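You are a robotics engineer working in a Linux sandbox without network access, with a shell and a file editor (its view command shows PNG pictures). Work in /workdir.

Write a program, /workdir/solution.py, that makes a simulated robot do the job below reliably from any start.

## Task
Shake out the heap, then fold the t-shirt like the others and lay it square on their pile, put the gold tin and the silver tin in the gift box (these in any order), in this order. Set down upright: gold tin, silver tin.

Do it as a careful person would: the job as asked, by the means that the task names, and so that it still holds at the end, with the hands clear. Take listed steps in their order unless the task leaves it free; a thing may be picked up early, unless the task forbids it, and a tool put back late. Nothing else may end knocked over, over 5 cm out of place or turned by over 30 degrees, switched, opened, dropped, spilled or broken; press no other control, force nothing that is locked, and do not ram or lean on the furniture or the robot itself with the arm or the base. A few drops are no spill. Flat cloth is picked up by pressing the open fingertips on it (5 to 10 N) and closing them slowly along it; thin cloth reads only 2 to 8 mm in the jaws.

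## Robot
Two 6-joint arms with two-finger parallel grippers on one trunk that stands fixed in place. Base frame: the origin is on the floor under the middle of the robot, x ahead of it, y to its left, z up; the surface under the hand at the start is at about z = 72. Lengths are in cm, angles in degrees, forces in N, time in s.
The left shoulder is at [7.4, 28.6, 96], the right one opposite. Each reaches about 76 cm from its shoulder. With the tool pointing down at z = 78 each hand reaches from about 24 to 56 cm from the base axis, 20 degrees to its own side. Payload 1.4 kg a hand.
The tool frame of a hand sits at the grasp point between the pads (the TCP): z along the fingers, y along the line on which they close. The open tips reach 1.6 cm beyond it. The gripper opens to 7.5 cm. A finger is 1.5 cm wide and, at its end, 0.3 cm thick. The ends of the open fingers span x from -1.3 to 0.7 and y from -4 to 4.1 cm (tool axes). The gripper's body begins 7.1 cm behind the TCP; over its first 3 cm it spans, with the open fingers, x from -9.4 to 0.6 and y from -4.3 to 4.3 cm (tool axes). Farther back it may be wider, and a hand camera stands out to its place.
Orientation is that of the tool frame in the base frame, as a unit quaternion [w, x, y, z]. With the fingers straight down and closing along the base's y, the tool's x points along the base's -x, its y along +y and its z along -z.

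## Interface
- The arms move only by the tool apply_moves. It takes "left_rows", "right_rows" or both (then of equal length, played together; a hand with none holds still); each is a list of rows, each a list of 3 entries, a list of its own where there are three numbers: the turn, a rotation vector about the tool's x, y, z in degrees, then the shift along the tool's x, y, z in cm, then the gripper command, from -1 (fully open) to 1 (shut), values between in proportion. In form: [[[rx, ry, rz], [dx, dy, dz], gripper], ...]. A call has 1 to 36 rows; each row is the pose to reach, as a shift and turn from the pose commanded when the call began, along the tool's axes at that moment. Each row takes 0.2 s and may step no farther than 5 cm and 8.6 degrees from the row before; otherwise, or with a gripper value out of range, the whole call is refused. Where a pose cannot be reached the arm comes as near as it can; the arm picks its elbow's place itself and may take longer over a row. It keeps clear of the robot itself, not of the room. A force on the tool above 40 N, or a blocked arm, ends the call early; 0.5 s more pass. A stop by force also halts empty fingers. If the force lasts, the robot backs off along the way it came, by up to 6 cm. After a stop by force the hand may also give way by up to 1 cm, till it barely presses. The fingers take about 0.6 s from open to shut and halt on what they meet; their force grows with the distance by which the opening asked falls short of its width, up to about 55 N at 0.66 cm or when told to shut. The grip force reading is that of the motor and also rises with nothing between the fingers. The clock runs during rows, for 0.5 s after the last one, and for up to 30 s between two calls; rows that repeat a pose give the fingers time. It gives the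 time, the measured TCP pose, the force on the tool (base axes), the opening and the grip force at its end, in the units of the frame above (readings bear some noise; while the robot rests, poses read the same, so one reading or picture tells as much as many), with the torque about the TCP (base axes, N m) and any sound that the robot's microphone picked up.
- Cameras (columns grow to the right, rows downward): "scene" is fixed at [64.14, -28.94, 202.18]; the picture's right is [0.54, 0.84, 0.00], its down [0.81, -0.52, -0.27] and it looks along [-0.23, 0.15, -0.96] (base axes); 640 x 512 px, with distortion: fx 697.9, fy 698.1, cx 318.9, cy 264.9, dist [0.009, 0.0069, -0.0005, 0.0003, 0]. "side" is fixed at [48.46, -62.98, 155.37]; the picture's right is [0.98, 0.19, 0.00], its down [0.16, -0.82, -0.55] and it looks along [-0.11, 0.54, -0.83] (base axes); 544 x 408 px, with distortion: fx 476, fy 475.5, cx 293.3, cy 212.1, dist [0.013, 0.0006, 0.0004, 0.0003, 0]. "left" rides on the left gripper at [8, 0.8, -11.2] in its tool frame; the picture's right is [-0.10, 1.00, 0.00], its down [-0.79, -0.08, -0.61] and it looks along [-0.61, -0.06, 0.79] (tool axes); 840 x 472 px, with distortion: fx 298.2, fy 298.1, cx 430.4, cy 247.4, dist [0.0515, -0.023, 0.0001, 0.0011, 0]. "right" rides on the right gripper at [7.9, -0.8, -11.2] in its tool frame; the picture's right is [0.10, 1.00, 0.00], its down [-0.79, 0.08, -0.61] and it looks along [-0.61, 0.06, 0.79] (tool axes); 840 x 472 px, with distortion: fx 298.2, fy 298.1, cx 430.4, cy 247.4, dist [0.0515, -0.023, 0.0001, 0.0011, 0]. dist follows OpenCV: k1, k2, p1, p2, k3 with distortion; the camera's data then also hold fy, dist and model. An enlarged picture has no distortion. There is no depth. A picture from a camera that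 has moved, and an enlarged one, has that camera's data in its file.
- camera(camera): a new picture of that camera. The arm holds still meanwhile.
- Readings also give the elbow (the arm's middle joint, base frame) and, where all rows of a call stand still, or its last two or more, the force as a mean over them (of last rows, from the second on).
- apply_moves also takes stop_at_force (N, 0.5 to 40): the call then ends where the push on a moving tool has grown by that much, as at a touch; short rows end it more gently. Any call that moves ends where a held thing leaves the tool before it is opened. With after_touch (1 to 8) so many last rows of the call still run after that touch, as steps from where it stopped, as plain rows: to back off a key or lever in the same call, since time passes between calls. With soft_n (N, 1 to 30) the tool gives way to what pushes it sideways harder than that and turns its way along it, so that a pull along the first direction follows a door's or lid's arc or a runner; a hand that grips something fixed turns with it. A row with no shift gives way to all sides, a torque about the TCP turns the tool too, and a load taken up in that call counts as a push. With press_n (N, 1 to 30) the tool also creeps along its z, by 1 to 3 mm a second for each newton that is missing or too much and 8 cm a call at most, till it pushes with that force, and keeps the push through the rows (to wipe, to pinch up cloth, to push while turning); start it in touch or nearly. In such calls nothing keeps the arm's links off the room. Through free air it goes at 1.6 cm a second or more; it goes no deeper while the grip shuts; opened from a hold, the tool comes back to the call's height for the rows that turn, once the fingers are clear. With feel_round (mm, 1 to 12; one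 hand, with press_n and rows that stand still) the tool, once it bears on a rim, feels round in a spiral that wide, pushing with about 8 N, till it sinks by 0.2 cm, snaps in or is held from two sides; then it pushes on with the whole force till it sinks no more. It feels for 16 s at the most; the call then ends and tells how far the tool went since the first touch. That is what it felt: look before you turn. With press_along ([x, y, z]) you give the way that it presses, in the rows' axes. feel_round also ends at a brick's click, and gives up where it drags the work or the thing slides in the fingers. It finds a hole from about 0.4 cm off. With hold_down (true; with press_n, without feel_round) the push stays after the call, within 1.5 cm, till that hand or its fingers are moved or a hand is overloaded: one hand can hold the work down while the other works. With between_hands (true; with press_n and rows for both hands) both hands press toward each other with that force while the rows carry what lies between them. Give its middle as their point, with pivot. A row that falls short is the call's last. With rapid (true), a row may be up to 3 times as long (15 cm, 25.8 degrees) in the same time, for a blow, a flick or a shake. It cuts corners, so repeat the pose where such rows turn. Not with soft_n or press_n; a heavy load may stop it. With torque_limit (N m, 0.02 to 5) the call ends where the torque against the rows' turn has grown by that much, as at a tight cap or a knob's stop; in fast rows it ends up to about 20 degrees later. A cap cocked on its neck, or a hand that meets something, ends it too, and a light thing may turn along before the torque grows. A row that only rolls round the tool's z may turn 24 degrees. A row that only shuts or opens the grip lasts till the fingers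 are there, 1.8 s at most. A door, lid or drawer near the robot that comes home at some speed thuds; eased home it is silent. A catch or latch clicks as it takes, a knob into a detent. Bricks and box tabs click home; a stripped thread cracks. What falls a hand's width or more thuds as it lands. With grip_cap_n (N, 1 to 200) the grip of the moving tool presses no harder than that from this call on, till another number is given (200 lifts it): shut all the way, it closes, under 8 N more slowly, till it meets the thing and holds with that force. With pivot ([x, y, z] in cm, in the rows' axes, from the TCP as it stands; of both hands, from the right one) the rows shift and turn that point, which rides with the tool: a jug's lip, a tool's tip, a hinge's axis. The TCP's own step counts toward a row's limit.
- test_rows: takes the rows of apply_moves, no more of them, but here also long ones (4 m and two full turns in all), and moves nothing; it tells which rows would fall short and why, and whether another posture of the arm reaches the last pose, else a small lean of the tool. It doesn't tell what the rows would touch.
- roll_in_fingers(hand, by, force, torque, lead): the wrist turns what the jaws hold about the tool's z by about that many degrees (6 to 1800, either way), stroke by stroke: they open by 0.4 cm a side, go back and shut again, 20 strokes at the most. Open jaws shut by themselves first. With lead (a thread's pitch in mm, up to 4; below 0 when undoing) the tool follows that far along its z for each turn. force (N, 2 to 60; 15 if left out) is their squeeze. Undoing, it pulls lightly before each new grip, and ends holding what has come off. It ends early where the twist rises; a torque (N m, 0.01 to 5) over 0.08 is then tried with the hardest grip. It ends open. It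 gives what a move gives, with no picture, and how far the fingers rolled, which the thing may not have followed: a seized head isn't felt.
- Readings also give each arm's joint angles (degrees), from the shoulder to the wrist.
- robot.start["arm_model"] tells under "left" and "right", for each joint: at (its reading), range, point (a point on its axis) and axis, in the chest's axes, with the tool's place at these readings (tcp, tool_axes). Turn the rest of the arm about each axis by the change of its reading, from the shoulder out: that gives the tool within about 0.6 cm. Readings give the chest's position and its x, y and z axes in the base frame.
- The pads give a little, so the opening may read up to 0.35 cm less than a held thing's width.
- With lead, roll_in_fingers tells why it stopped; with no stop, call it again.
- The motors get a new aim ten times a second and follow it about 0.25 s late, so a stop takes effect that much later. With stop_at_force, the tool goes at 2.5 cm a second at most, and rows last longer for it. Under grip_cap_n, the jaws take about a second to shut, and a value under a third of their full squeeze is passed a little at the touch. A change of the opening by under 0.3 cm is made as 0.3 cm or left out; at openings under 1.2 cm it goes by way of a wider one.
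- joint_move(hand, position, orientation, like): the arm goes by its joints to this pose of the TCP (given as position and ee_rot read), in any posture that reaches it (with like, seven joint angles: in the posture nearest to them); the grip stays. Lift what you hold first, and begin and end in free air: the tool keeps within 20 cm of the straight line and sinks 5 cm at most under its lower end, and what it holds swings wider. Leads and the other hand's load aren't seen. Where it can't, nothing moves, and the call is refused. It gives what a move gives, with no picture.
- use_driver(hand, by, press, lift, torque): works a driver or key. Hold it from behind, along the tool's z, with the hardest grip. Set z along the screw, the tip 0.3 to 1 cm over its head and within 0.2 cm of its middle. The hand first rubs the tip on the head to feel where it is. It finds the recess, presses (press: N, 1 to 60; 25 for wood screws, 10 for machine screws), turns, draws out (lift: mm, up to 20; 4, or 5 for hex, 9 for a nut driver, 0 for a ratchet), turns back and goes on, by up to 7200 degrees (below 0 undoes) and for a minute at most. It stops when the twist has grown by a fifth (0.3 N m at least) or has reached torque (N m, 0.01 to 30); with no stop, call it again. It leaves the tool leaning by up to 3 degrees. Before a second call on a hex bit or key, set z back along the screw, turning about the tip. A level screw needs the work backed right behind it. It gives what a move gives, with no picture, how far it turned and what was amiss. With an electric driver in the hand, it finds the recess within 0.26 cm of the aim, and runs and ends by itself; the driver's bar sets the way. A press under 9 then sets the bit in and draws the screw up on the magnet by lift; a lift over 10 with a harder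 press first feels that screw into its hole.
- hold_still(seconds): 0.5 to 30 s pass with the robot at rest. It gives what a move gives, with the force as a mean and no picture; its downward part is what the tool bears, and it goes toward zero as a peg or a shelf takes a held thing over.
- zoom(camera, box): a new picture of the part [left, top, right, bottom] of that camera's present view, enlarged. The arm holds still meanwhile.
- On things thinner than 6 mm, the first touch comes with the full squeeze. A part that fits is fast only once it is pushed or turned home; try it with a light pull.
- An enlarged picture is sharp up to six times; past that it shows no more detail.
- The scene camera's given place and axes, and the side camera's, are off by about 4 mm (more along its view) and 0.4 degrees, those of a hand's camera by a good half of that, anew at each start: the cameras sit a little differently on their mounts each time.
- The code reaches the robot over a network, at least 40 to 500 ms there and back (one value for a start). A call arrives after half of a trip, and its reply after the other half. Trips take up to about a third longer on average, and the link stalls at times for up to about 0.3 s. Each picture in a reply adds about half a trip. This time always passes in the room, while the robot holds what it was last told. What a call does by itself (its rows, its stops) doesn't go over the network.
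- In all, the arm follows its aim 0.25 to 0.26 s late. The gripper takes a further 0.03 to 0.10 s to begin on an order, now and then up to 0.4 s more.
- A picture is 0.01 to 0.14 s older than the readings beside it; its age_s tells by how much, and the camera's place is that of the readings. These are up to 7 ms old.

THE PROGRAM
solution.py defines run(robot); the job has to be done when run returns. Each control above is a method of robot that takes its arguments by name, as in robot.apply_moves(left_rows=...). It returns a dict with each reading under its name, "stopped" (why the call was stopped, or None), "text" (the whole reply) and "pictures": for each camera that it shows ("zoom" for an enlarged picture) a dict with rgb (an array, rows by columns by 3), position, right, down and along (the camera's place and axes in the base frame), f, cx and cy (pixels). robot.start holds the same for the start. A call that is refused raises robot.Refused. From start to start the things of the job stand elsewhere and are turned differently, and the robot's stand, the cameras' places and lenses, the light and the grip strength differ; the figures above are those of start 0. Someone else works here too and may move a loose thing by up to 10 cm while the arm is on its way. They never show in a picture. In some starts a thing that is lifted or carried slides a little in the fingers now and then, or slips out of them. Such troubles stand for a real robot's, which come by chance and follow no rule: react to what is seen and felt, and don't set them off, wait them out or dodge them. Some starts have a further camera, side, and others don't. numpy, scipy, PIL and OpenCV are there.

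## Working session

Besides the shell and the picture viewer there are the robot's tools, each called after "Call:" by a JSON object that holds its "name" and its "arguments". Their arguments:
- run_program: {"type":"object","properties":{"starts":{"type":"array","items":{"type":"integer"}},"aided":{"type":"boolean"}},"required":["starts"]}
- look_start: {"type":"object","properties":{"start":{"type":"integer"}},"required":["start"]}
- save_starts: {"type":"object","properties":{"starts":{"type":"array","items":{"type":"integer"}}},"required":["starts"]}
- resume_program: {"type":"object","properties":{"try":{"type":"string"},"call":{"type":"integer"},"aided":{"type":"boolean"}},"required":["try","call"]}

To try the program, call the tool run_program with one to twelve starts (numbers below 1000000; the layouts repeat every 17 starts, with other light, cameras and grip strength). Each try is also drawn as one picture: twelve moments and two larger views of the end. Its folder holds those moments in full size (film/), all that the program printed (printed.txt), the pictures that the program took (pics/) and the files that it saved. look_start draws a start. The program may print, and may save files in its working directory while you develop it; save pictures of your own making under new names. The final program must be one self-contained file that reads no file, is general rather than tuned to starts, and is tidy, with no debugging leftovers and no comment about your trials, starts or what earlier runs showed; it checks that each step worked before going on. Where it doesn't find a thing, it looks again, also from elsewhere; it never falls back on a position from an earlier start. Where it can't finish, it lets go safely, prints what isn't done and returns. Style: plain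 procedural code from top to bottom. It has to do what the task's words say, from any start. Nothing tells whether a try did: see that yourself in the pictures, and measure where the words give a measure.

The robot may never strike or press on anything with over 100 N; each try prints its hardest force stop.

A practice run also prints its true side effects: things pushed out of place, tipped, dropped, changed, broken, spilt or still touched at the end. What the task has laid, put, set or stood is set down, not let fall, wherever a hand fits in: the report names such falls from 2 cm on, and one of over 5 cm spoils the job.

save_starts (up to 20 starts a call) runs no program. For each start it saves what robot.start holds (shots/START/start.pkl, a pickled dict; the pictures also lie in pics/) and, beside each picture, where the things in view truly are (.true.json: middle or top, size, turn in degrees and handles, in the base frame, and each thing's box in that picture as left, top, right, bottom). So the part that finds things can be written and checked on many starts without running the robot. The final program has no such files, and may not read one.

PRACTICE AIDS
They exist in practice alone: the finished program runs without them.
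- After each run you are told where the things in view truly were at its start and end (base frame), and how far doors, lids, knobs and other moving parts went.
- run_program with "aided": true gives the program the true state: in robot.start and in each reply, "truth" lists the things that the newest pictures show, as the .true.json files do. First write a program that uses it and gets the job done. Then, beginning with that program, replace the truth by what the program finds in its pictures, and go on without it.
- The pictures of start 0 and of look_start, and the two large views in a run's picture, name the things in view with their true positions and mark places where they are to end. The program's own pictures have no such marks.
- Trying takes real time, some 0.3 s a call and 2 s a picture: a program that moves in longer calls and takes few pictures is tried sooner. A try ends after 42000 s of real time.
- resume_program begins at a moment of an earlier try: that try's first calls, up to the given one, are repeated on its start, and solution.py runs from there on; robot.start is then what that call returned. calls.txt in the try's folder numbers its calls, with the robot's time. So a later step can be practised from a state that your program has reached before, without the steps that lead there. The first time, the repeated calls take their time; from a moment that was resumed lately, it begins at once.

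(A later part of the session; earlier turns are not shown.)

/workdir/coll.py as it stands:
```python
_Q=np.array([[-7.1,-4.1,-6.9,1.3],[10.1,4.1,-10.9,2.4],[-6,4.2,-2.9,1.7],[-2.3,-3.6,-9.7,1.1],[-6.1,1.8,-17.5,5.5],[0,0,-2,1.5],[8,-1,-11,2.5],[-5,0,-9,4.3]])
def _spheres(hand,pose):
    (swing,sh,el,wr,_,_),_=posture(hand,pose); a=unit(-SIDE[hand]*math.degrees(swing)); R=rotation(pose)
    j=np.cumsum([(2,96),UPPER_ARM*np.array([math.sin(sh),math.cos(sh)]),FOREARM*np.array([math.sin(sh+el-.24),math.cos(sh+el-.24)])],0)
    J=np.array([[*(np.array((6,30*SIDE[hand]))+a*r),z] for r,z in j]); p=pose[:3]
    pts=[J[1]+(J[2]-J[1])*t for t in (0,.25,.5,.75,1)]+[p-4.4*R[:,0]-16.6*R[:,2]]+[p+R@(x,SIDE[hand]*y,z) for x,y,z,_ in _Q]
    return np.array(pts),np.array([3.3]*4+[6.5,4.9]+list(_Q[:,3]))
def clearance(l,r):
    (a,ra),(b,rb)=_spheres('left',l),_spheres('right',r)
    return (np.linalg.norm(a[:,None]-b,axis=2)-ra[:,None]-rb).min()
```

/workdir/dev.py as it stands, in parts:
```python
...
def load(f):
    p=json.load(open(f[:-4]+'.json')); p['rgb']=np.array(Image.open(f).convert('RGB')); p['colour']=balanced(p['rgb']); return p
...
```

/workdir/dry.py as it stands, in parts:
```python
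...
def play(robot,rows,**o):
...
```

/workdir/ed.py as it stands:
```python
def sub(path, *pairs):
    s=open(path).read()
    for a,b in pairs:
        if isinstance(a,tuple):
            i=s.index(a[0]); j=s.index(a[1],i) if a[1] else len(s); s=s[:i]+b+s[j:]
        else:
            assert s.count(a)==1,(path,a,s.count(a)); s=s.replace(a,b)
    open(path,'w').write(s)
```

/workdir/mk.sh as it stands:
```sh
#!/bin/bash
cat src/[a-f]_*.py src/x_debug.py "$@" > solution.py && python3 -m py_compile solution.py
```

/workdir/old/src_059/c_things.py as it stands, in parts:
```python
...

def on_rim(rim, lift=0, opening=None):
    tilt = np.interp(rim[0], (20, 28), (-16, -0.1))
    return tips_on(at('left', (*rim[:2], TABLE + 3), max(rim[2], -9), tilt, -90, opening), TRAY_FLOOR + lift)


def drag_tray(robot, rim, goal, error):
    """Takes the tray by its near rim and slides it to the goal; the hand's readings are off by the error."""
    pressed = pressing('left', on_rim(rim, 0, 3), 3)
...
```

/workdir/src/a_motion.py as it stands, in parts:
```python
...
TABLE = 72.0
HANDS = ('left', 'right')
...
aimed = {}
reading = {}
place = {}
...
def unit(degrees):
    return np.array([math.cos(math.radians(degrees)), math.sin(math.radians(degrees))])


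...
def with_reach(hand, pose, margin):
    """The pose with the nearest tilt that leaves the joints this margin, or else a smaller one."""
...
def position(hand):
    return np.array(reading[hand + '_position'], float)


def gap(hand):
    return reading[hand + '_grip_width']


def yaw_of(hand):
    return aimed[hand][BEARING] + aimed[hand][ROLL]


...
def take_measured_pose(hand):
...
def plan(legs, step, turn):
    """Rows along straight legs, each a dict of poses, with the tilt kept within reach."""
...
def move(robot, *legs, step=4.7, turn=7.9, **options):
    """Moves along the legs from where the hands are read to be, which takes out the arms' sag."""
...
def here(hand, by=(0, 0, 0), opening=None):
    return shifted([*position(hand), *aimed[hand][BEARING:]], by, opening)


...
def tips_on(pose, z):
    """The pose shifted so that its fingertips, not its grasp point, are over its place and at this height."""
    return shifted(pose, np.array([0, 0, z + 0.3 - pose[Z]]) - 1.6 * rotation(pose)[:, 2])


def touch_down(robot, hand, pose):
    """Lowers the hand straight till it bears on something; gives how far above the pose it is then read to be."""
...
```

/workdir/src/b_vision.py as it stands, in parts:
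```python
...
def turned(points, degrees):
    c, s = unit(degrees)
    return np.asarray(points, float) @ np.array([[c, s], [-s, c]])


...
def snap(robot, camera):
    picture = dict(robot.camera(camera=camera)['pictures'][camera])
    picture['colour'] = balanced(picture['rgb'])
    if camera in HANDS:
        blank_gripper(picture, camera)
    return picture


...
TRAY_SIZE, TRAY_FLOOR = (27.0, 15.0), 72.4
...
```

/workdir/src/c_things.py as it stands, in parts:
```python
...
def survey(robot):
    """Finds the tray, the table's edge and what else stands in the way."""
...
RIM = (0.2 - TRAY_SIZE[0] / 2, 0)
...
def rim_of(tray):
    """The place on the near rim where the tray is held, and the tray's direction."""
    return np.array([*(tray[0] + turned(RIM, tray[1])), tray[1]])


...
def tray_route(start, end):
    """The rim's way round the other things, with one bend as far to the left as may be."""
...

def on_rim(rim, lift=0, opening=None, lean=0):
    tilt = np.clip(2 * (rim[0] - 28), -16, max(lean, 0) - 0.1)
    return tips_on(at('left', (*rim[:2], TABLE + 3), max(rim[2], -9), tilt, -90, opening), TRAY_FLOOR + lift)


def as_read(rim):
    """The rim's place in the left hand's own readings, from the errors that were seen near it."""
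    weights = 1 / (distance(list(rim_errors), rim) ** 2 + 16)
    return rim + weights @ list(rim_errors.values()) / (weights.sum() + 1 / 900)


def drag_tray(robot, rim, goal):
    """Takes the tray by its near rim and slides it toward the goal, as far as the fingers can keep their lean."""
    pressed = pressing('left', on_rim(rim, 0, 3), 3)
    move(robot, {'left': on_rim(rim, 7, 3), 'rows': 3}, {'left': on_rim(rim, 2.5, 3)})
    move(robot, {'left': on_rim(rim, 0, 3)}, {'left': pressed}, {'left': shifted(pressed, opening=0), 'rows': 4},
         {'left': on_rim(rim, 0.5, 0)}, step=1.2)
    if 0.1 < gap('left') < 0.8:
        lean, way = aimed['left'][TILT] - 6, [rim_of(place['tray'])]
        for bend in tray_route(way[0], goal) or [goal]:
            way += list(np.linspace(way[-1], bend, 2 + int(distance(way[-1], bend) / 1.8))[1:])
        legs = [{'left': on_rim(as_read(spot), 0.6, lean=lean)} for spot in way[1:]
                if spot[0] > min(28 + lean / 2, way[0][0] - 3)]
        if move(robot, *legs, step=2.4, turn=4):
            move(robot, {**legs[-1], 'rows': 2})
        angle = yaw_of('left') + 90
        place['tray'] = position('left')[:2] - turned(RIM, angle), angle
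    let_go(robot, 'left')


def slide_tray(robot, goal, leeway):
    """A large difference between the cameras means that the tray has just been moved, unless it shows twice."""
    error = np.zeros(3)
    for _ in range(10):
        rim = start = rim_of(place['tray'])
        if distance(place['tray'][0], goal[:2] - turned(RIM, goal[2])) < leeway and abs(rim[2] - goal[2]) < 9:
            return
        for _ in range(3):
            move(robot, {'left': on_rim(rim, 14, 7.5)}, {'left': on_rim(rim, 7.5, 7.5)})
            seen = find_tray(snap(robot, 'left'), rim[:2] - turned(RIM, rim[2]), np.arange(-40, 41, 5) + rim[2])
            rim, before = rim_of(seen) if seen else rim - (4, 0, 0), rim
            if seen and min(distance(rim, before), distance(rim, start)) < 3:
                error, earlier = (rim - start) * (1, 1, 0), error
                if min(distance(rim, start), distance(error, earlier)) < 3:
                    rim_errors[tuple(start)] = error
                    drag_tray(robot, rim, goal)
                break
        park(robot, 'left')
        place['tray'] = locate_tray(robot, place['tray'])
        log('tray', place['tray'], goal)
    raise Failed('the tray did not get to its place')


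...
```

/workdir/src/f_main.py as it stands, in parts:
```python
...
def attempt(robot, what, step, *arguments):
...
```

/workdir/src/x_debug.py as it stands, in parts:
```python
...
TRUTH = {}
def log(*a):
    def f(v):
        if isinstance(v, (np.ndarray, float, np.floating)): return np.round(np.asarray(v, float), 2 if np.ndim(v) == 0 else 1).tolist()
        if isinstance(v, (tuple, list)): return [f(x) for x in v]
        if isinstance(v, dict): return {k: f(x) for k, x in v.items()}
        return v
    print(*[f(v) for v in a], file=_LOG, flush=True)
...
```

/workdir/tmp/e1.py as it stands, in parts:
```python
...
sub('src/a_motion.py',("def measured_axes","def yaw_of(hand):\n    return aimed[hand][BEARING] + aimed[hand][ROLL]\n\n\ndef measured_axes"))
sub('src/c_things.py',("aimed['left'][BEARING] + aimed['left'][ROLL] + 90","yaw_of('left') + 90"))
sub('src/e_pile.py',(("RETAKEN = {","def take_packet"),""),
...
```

View /workdir/tmp/m.png

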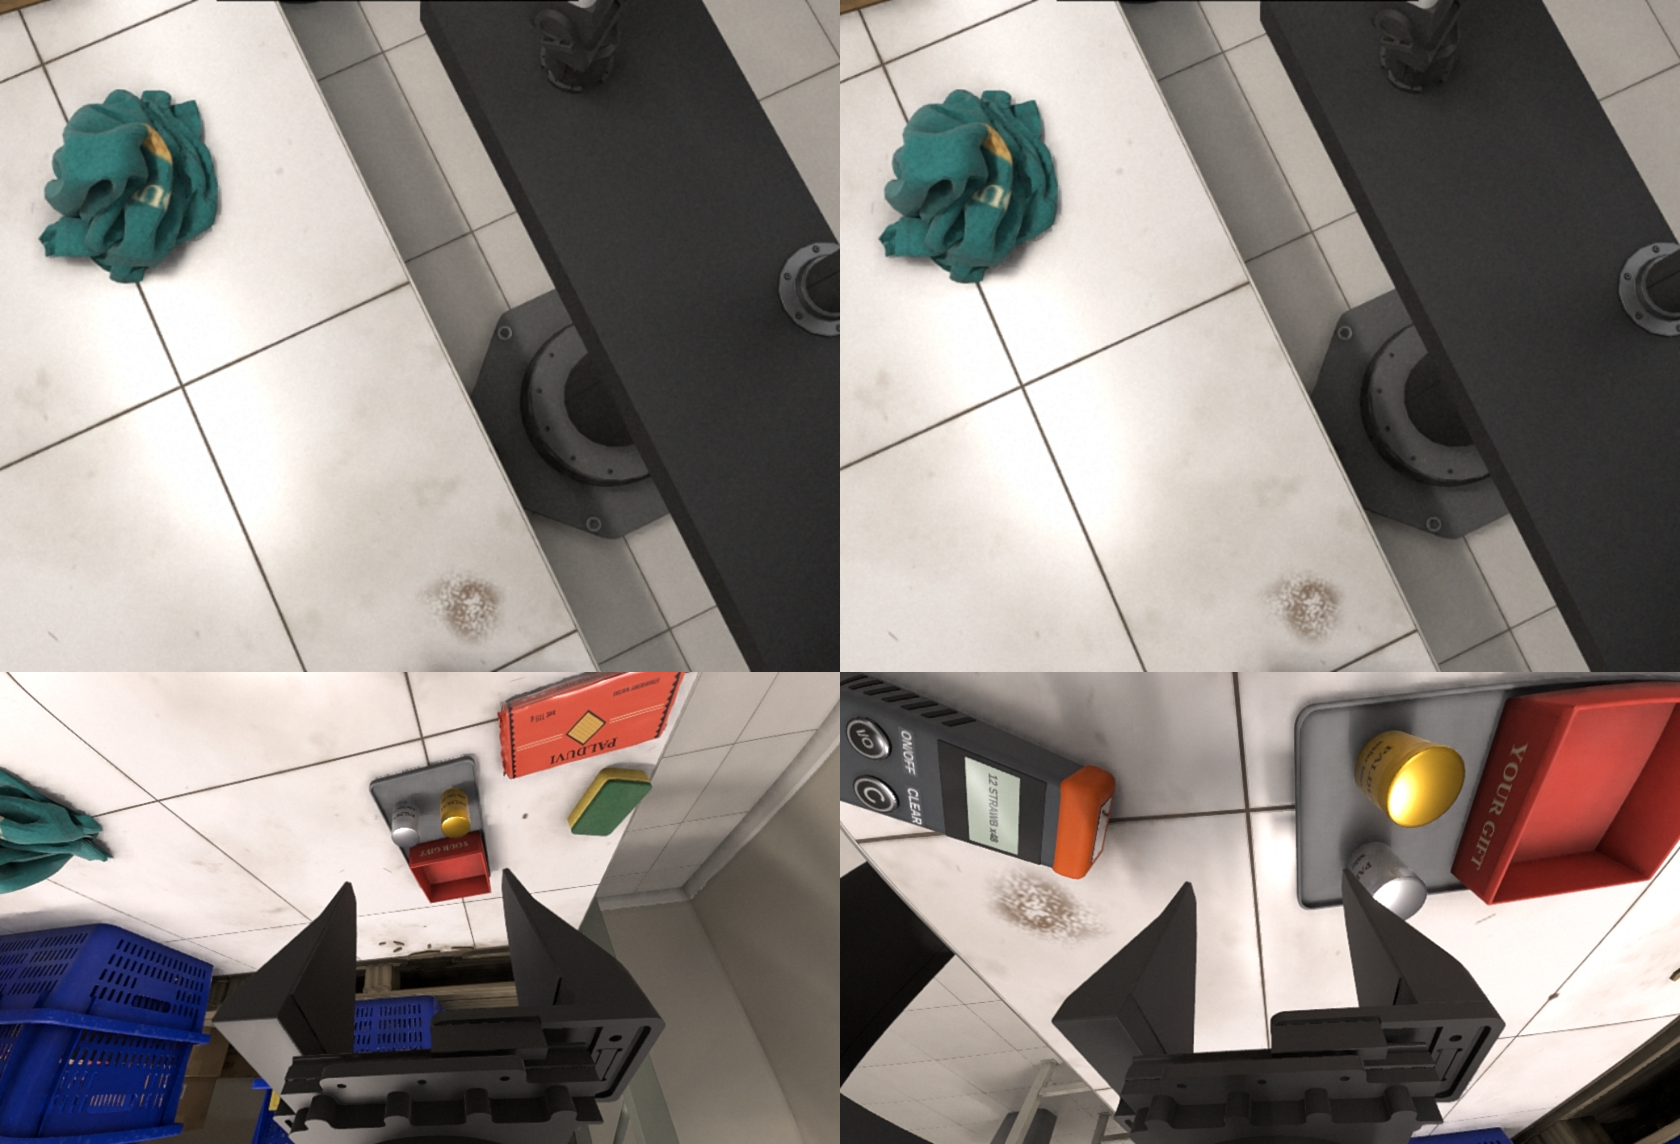

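```bash
cd /workdir && sed -n 1,60p dev.py | grep -n "def " ; python3 -c "
import cv2,numpy as np,glob
L=sorted(glob.glob('runs/061_start123/pics/*_left.png'));print(L[:14]);M=sorted(glob.glob('runs/061_start111/pics/*_left.png'))
a=np.hstack([cv2.imread(L[10]),cv2.imread(L[11])])
cv2.imwrite('tmp/m.png',np.vstack([a,np.hstack([cv2.imread(M[-2]),cv2.imread(M[-1])])]))"; grep -E '^tray|drag_tray<' runs/061_start111/log.txt | cut -c1-120
```

```text
5:def log(*a): LOGS.append(a)
7:def dump(*a,**k): pass
8:def load(f):
10:def truth(n,cam='*'):
14:def fine(p,z,box,k=12):
23:def corners_of(c,a,size): return turned(np.array([(1,1),(1,-1),(-1,-1),(-1,1)])*np.array(size)/2,a)+c
24:def show(view,lines=(),masks=(),box=(20,80,-60,25),text='',points=()):
35:def tile(ims,cols,out='/workdir/tmp/m.png',scale=1):
42:def load_hand(f,hand='right',opening=7.5):
50:def pic_of(run,s,call):
56:def state_of(run,s,call):
['runs/061_start123/pics/000_left.png', 'runs/061_start123/pics/005_left.png', 'runs/061_start123/pics/015_left.png', 'runs/061_start123/pics/017_left.png', 'runs/061_start123/pics/022_left.png', 'runs/061_start123/pics/025_left.png', 'runs/061_start123/pics/037_left.png', 'runs/061_start123/pics/040_left.png', 'runs/061_start123/pics/044_left.png', 'runs/061_start123/pics/047_left.png', 'runs/061_start123/pics/059_left.png', 'runs/061_start123/pics/062_left.png', 'runs/061_start123/pics/064_left.png', 'runs/061_start123/pics/069_left.png']
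14 drag_tray<slide_tray t=18/21 l 22.0,6.3,76.8,10,-13,-90 e0.0,0.0,-0.2 1° F0,1,0 w2.97
15 drag_tray<slide_tray t=20/24 l 22.0,6.3,74.8,10,-13,-90 e0.3,-0.1,-0.6 2° F0,-1,3 w0.32
16 drag_tray<slide_tray t=23/28 l 60.5,25.6,74.9,0,12,-90 e-17.8,-8.7,0.4 12° F-2,-0,0 w0.00
tray [[51.0, 17.2], 4.89, 0.82] [61.0, 26.0, 0.0]
23 drag_tray<slide_tray t=36/40 l 37.5,15.0,76.8,5,-0,-90 e0.2,-0.1,0.1 1° F-0,1,1 w3.01
24 drag_tray<slide_tray t=39/43 l 37.5,15.0,74.8,5,-0,-90 e0.0,0.0,-0.7 1° F2,0,1 w0.24
25 drag_tray<slide_tray t=43/49 l 60.5,25.2,74.9,0,12,-90 e-3.1,-0.4,-0.7 6° F-3,-1,-2 w0.24
26 drag_tray<slide_tray t=44/51 l 60.5,25.2,74.9,0,12,-90 e0.6,-0.1,-0.5 4° F-5,1,-2 w0.24
tray [[74.2, 25.8], 0.0, 0.71] [61.0, 26.0, 0.0]
33 drag_tray<slide_tray t=56/63 l 60.8,24.9,76.8,0,14,-90 e0.4,-0.0,0.2 1° F2,0,0 w2.97
34 drag_tray<slide_tray t=60/66 l 60.8,24.9,74.8,0,14,-90 e-0.0,0.1,-0.6 1° F-1,-0,3 w0.38
35 drag_tray<slide_tray t=64/73 l 33.0,11.7,74.9,6,8,-90 e-0.5,-0.2,-0.8 2° F1,-1,-3 w0.28
36 drag_tray<slide_tray t=65/75 l 33.0,11.7,74.9,6,8,-90 e-0.7,0.2,-0.6 2° F1,-0,-4 w0.28
tray [[45.5, 14.2], 5.52, 0.81] [22.1, 7.5, 8.5]
43 drag_tray<slide_tray t=77/85 l 32.3,11.6,76.8,6,-0,-90 e0.1,0.2,0.0 1° F-0,-1,1 w3.01
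44 drag_tray<slide_tray t=80/88 l 32.3,11.6,74.8,6,-0,-90 e-0.1,-0.0,-0.7 1° F1,0,2 w0.24
45 drag_tray<slide_tray t=82/91 l 24.9,7.8,74.9,6,-7,-90 e0.9,-0.0,0.1 3° F0,1,-1 w0.24
46 drag_tray<slide_tray t=82/93 l 24.9,7.8,74.9,6,-7,-90 e0.1,-0.3,-0.1 3° F2,0,-1 w0.24
tray [[38.5, 10.5], 6.57, 0.77] [22.1, 7.5, 8.5]
53 drag_tray<slide_tray t=95/104 l 25.0,7.6,76.8,7,-6,-90 e0.0,0.1,0.1 1° F0,0,2 w3.01
54 drag_tray<slide_tray t=98/107 l 25.0,7.6,74.8,7,-6,-90 e0.2,0.0,-0.7 1° F-2,-0,1 w0.24
55 drag_tray<slide_tray t=99/110 l 22.0,6.3,74.9,8,-13,-90 e1.2,0.1,0.0 5° F1,1,-0 w0.24
56 drag_tray<slide_tray t=100/111 l 22.0,6.3,74.9,8,-13,-90 e0.1,-0.3,0.1 1° F1,0,-0 w0.32
tray [[35.2, 9.0], 8.0, 0.77] [22.1, 7.5, 8.5]
```

View /workdir/tmp/m.png

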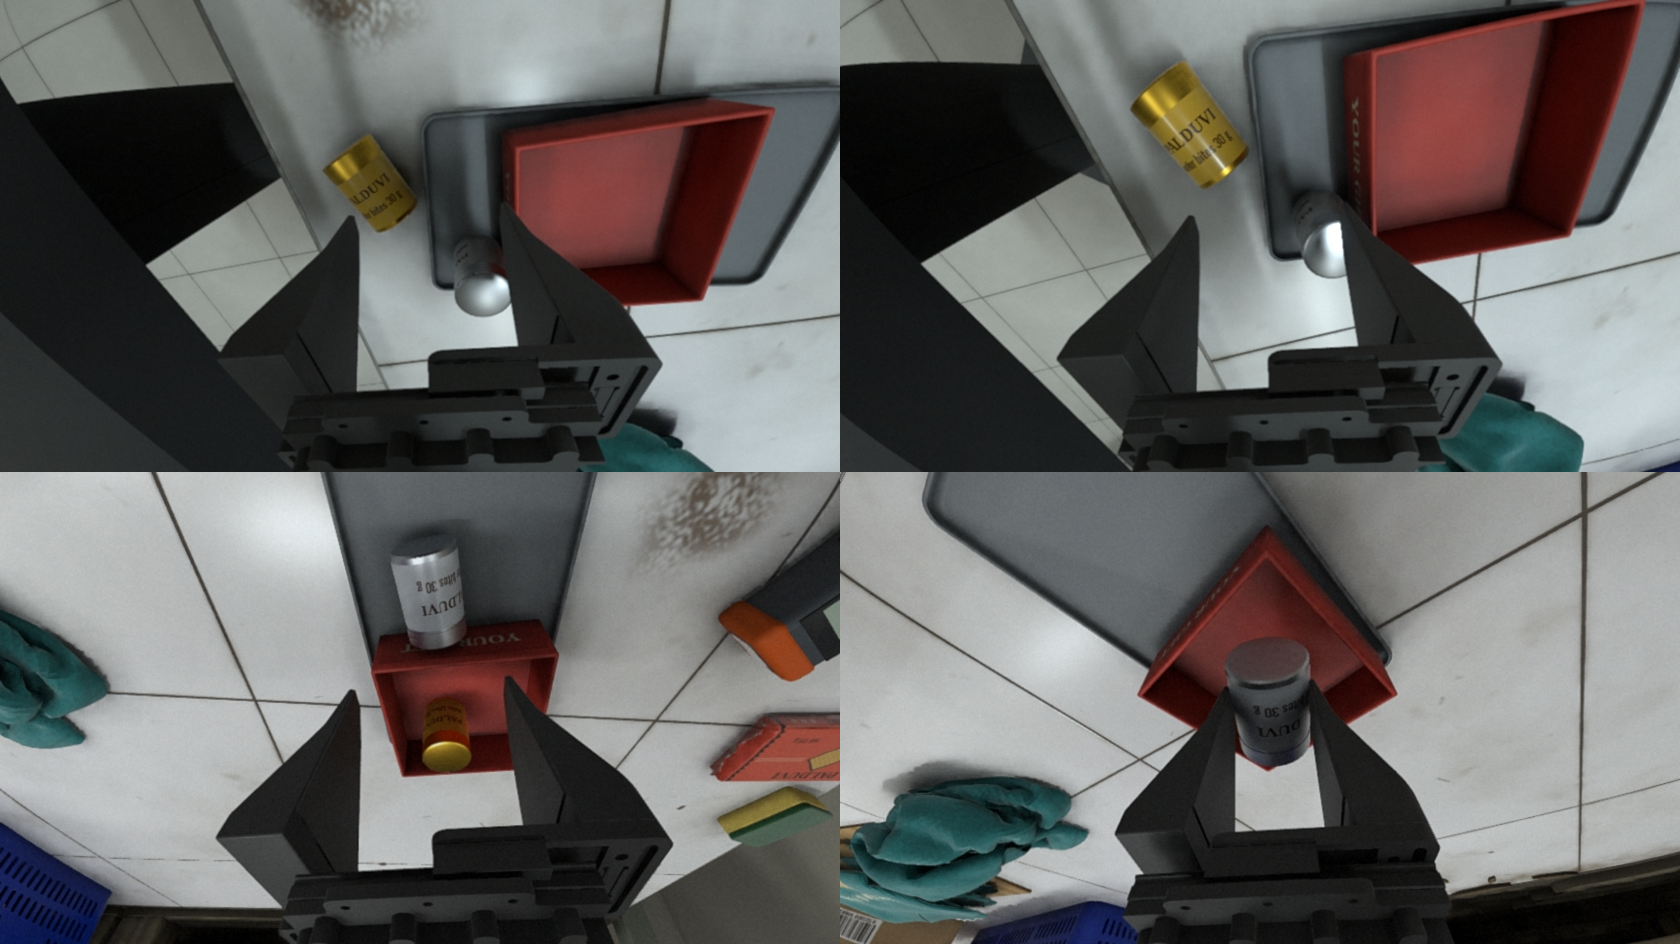

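```bash
cd /workdir && python3 - <<'E'
from ed import sub
sub('src/c_things.py',
(("def on_rim(", "def as_read("), '''def on_rim(rim, lift=0, opening=None):
    tilt = np.interp(rim[0], (20, 28), (-16, 0))
    pose = np.array([*rim[:2], TABLE + 3, max(rim[2], -9), tilt, -90, np.nan if opening is None else opening])
    return tips_on(with_reach('left', pose, 9), TRAY_FLOOR + lift)


'''),
(("def drag_tray(", "def slide_tray("), '''def grip_rim(robot, rim):
    """Feels for the rim and holds it so lightly that the tray can't tip up; gives the floor's height as read, or None."""
    for deeper in (0, 1.5, -1.5):
        spot = rim + (*deeper * unit(rim[2]), 0)
        move(robot, {'left': on_rim(spot, 7, 3), 'rows': 3}, {'left': on_rim(spot, 2.5, 3)}, step=2.5)
        level = touch_down(robot, 'left', on_rim(spot, 0, 3))
        play(robot, plan([{'left': on_rim(spot, level - 0.3, 0), 'rows': 7}, {'rows': 3},
                          {'left': on_rim(spot, level + 0.9), 'rows': 2}], 1, 4), grip_cap_n=CAP[0])
        if 0.1 < gap('left') < 0.9:
            return level
        move(robot, {'left': here('left', (0, 0, 7))}, grip_cap_n=200)
    return None


def drag_tray(robot, rim, goal):
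    level = grip_rim(robot, rim)
    if level is None:
        return
    way = [rim_of(place['tray'])]
    for bend in tray_route(way[0], goal) or [goal]:
        way += [(way[-1] + bend) / 2, bend]
    ok = True
    for spot in way[1:]:
        peek(robot)
        ok = ok and move(robot, {'left': on_rim(as_read(spot), level + 0.9)}, step=1.2, turn=3)
    peek(robot)
    if ok:
        move(robot, {'left': on_rim(as_read(goal), level + 0.2), 'rows': 3})
    angle = yaw_of('left') + 90
    place['tray'] = position('left')[:2] - turned(RIM, angle), angle
    move(robot, {'left': here('left', opening=2 * (gap('left') > 0.1)), 'rows': 3}, grip_cap_n=200)
    move(robot, {'left': here('left', (0, 0, 10))}, step=2.5)
    peek(robot)


'''))
open('src/t8.py','w').write('''
CAP = [200]
def peek(robot):
    snap(robot, 'left'); snap(robot, 'scene')
    log('PEEK', CAP[0], aimed['left'][:5], 'gap', gap('left'), 'F', np.array(reading['left_ft_force']), *[(k[:6], TRUTH[k]['centre'], TRUTH[k]['yaw']) for k in ('gift box', 'gold tin', 'silver tin') if k in TRUTH])
def _run(robot):
    reading.update(robot.start)
    for hand in HANDS:
        take_measured_pose(hand)
    survey(robot)
    for cap in (14, 200):
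        CAP[0] = cap
        attempt(robot, 'clear', clear_table)
        attempt(robot, 'tray back', put_tray_back)
''')
E
python3 - <<'E'
import json,glob
f=glob.glob('/workdir/shots/4/pics/*scene.true.json')[0]
for t in json.load(open(f)): print({k:v for k,v in t.items() if k not in ('box',)}) if 'gift' in t['name'] else None
E
./mk.sh src/t8.py
```

```text
Traceback (most recent call last):
  File "<stdin>", line 3, in <module>
TypeError: string indices must be integers, not 'str'
```

```bash
cd /workdir && python3 - <<'E'
import json,glob
f=glob.glob('/workdir/shots/4/pics/*scene.true.json')[0]
d=json.load(open(f)); print(d.keys())
for t in d['things']:
    if 'gift' in t['name'] or 'tin' in t['name']: print(t)
E
```

```text
dict_keys(['time_s', 'things'])
{'name': 'gold tin', 'centre': [34.5, -4.6, 75.3], 'size': [4.1, 4.1, 5.8], 'yaw': -98.0, 'tilt': 0, 'foot_top_z': [72.4, 78.2], 'box': [401, 304, 435, 337]}
{'name': 'gift box', 'top': [47.4, -10.1, 72.8], 'size': [11.6, 11.6], 'yaw': -98.0}
{'name': 'silver tin', 'centre': [33.5, -11.9, 75.3], 'size': [4.1, 4.1, 5.8], 'yaw': -98.0, 'tilt': 0, 'foot_top_z': [72.4, 78.2], 'box': [353, 300, 383, 333]}
{'name': 'gift tray', 'centre': [41.4, -9.3, 72.5], 'size': [15.0, 27.0, 1.1], 'yaw': -98.0, 'tilt': 0, 'foot_top_z': [72.0, 73.1], 'box': [332, 279, 442, 470]}
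{'name': 'gift box', 'centre': [47.4, -10.1, 74.9], 'size': [12.5, 12.5, 5.0], 'yaw': -98.0, 'tilt': 0, 'foot_top_z': [72.4, 77.4], 'box': [340, 365, 435, 463]}
```

```bash
cd /workdir && sed -i "s/TRUTH\[k\]\['yaw'\]) for k in ('gift box', 'gold tin', 'silver tin')/TRUTH[k]['yaw'], TRUTH[k]['tilt']) for k in ('gift tray', 'gold tin')/" src/t8.py && ./mk.sh src/t8.py && tail -14 solution.py
```

```text
CAP = [200]
def peek(robot):
    snap(robot, 'left'); snap(robot, 'scene')
    log('PEEK', CAP[0], aimed['left'][:5], 'gap', gap('left'), 'F', np.array(reading['left_ft_force']), *[(k[:6], TRUTH[k]['centre'], TRUTH[k]['yaw'], TRUTH[k]['tilt']) for k in ('gift tray', 'gold tin') if k in TRUTH])
def _run(robot):
    reading.update(robot.start)
    for hand in HANDS:
        take_measured_pose(hand)
    survey(robot)
    for cap in (14, 200):
        CAP[0] = cap
        attempt(robot, 'clear', clear_table)
        attempt(robot, 'tray back', put_tray_back)
```

Call:
{"name": "run_program", "arguments": {"starts": [123,109,111], "aided": true}}

```text
start 123: the program ran to its end; ended at 770 s after 667 calls; force stops 0; side effects: none; picture: runs/062_start123/film.png
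truly, at the start (base frame, cm): teal promo t-shirt middle [48.8, -46.1, 75.5], its own corners (two of the hem, then the upper outer ends) [[54.9, -43.7, 72.1], [49.8, -48.4, 72.1], [38.0, -45.1, 72.1], [46.4, -42.2, 72.1]], the middle of its top edge [47.3, -44.0, 79.7], 17% lying open; gold tin middle [34.5, -4.6, 75.3], turned -98.0 degrees; gift box top [47.4, -10.1, 72.8], turned -98.0 degrees; silver tin middle [33.5, -11.9, 75.3], turned -98.0 degrees; barcode reader clear key middle [31.6, 18.8, 76.3], slid to -0.0 (shut 0.0, open 0.2); barcode reader power key middle [33.0, 21.2, 76.3], slid to -0.0 (shut 0.0, open 0.2); barcode reader middle [34.0, 19.0, 74.2], turned -30.0 degrees; gift tray middle [41.4, -9.3, 72.5], turned -98.0 degrees; gift box middle [47.4, -10.1, 74.9], turned -98.0 degrees
truly, at the end (base frame, cm): teal promo t-shirt middle [48.8, -46.1, 75.5], its own corners (two of the hem, then the upper outer ends) [[54.9, -43.7, 72.1], [49.8, -48.4, 72.1], [38.0, -45.1, 72.1], [46.4, -42.2, 72.1]], the middle of its top edge [47.3, -44.0, 79.7], 17% lying open; gold tin middle [75.5, 5.5, 75.3], turned -98.0 degrees; gift box top [88.4, 0.4, 72.8], turned -97.0 degrees; silver tin middle [75.1, -2.2, 75.3], turned -108.0 degrees; strawberry wafer pack middle [52.0, 33.5, 73.1], turned -86.0 degrees; barcode reader power key middle [33.0, 21.2, 76.3], slid to -0.0 (shut 0.0, open 0.2); barcode reader middle [34.0, 19.0, 74.2], turned -30.0 degrees; barcode reader clear key middle [31.6, 18.8, 76.3], slid to -0.0 (shut 0.0, open 0.2); folded teal t-shirt middle [46.7, -79.8, 77.8], turned -75.0 degrees; folded teal t-shirt middle [47.2, -78.7, 75.7], turned -74.0 degrees; folded teal t-shirt middle [46.9, -79.4, 73.6], turned -77.0 degrees
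truly, parts that move: barcode reader clear key slides from 0 (shut) to 2 (open) mm: -0 at the start, -0 to -0 on the way, -0 at the end; barcode reader power key slides from 0 (shut) to 2 (open) mm: -0 at the start, -0 to -0 on the way, -0 at the end
Not done: tray back; the tray did not get to its place.
Not done: clear; the tray did not get to its place.
Not done: tray back; the tray did not get to its place.

start 109: the program ran to its end; ended at 176 s after 128 calls; force stops 0; side effects: none; picture: runs/062_start109/film.png
truly, at the start (base frame, cm): teal promo t-shirt middle [51.3, -42.1, 75.6], its own corners (two of the hem, then the upper outer ends) [[50.9, -49.5, 72.3], [49.2, -40.9, 74.0], [61.4, -40.6, 72.1], [43.6, -47.5, 72.1]], the middle of its top edge [56.1, -32.8, 72.3], 17% lying open; gold tin middle [41.4, -0.6, 75.3], turned -110.0 degrees; gift box top [52.9, -8.7, 72.8], turned -110.0 degrees; silver tin middle [38.9, -7.6, 75.3], turned -110.0 degrees; barcode reader clear key middle [36.6, 23.8, 76.3], slid to -0.0 (shut 0.0, open 0.2); barcode reader power key middle [38.0, 26.2, 76.3], slid to -0.0 (shut 0.0, open 0.2); barcode reader middle [39.0, 24.0, 74.2], turned -30.0 degrees; gift tray middle [47.2, -6.6, 72.5], turned -110.0 degrees; gift box middle [52.9, -8.7, 74.9], turned -110.0 degrees
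truly, at the end (base frame, cm): teal promo t-shirt middle [51.3, -42.1, 75.6], its own corners (two of the hem, then the upper outer ends) [[50.9, -49.5, 72.3], [49.2, -40.9, 74.0], [61.4, -40.6, 72.1], [43.6, -47.5, 72.1]], the middle of its top edge [56.1, -32.8, 72.3], 17% lying open; gold tin middle [39.6, -1.6, 75.3], turned -95.0 degrees; gift box top [52.4, -6.5, 72.8], turned -97.0 degrees; silver tin middle [38.9, -9.0, 75.3], turned -96.0 degrees; barcode reader power key middle [38.0, 26.2, 76.3], slid to -0.0 (shut 0.0, open 0.2); barcode reader clear key middle [36.6, 23.8, 76.3], slid to -0.0 (shut 0.0, open 0.2); barcode reader middle [39.0, 24.0, 74.2], turned -30.0 degrees; strawberry wafer pack middle [57.0, 38.5, 73.1], turned -86.0 degrees; folded teal t-shirt middle [48.1, -78.9, 77.8], turned -96.0 degrees; folded teal t-shirt middle [48.6, -78.8, 75.7], turned -95.0 degrees; folded teal t-shirt middle [48.0, -79.6, 73.6], turned -98.0 degrees
truly, parts that move: barcode reader clear key slides from 0 (shut) to 2 (open) mm: -0 at the start, -0 to -0 on the way, -0 at the end; barcode reader power key slides from 0 (shut) to 2 (open) mm: -0 at the start, -0 to -0 on the way, -0 at the end

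start 111: the program ran to its end; ended at 132 s after 112 calls; force stops 0; side effects: none; picture: runs/062_start111/film.png
truly, at the start (base frame, cm): teal promo t-shirt middle [40.2, -33.9, 75.5], its own corners (two of the hem, then the upper outer ends) [[34.1, -36.4, 72.1], [39.2, -31.6, 72.1], [51.0, -34.9, 72.1], [42.5, -37.8, 72.1]], the middle of its top edge [41.7, -36.1, 79.6], 17% lying open; gold tin middle [27.5, 11.6, 75.3], turned -81.0 degrees; gift box top [41.5, 10.0, 72.8], turned -81.0 degrees; silver tin middle [28.7, 4.3, 75.3], turned -81.0 degrees; barcode reader power key middle [28.0, 36.2, 76.3], slid to -0.0 (shut 0.0, open 0.2); barcode reader clear key middle [26.6, 33.8, 76.3], slid to -0.0 (shut 0.0, open 0.2); barcode reader middle [29.0, 34.0, 74.2], turned -30.0 degrees; strawberry wafer pack middle [47.0, 48.5, 73.1], turned -86.0 degrees; gift tray middle [35.5, 9.1, 72.5], turned -81.0 degrees; gift box middle [41.5, 10.0, 74.9], turned -81.0 degrees
truly, at the end (base frame, cm): teal promo t-shirt middle [40.2, -33.9, 75.5], its own corners (two of the hem, then the upper outer ends) [[34.1, -36.4, 72.1], [39.2, -31.6, 72.1], [51.0, -34.9, 72.1], [42.5, -37.8, 72.1]], the middle of its top edge [41.7, -36.1, 79.6], 17% lying open; gold tin middle [26.4, 11.0, 75.3], turned -82.0 degrees; gift box top [40.3, 9.2, 72.8], turned -83.0 degrees; silver tin middle [27.4, 3.7, 75.3], turned -82.0 degrees; barcode reader power key middle [28.0, 36.2, 76.3], slid to -0.0 (shut 0.0, open 0.2); barcode reader clear key middle [26.6, 33.8, 76.3], slid to -0.0 (shut 0.0, open 0.2); barcode reader middle [29.0, 34.0, 74.2], turned -30.0 degrees; strawberry wafer pack middle [47.0, 48.5, 73.1], turned -86.0 degrees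; folded teal t-shirt middle [41.8, -69.1, 77.8], turned -111.0 degrees; folded teal t-shirt middle [42.4, -69.0, 75.7], turned -110.0 degrees; folded teal t-shirt middle [41.6, -69.2, 73.6], turned -113.0 degrees; t-shirt board middle [41.8, -69.2, 72.3], turned -111.0 degrees; gift box middle [40.3, 9.2, 74.9], turned -83.0 degrees; gift tray middle [34.3, 8.4, 72.5], turned -82.0 degrees
truly, parts that move: barcode reader power key slides from 0 (shut) to 2 (open) mm: -0 at the start, -0 to -0 on the way, -0 at the end; barcode reader clear key slides from 0 (shut) to 2 (open) mm: -0 at the start, -0 to -0 on the way, -0 at the end
```

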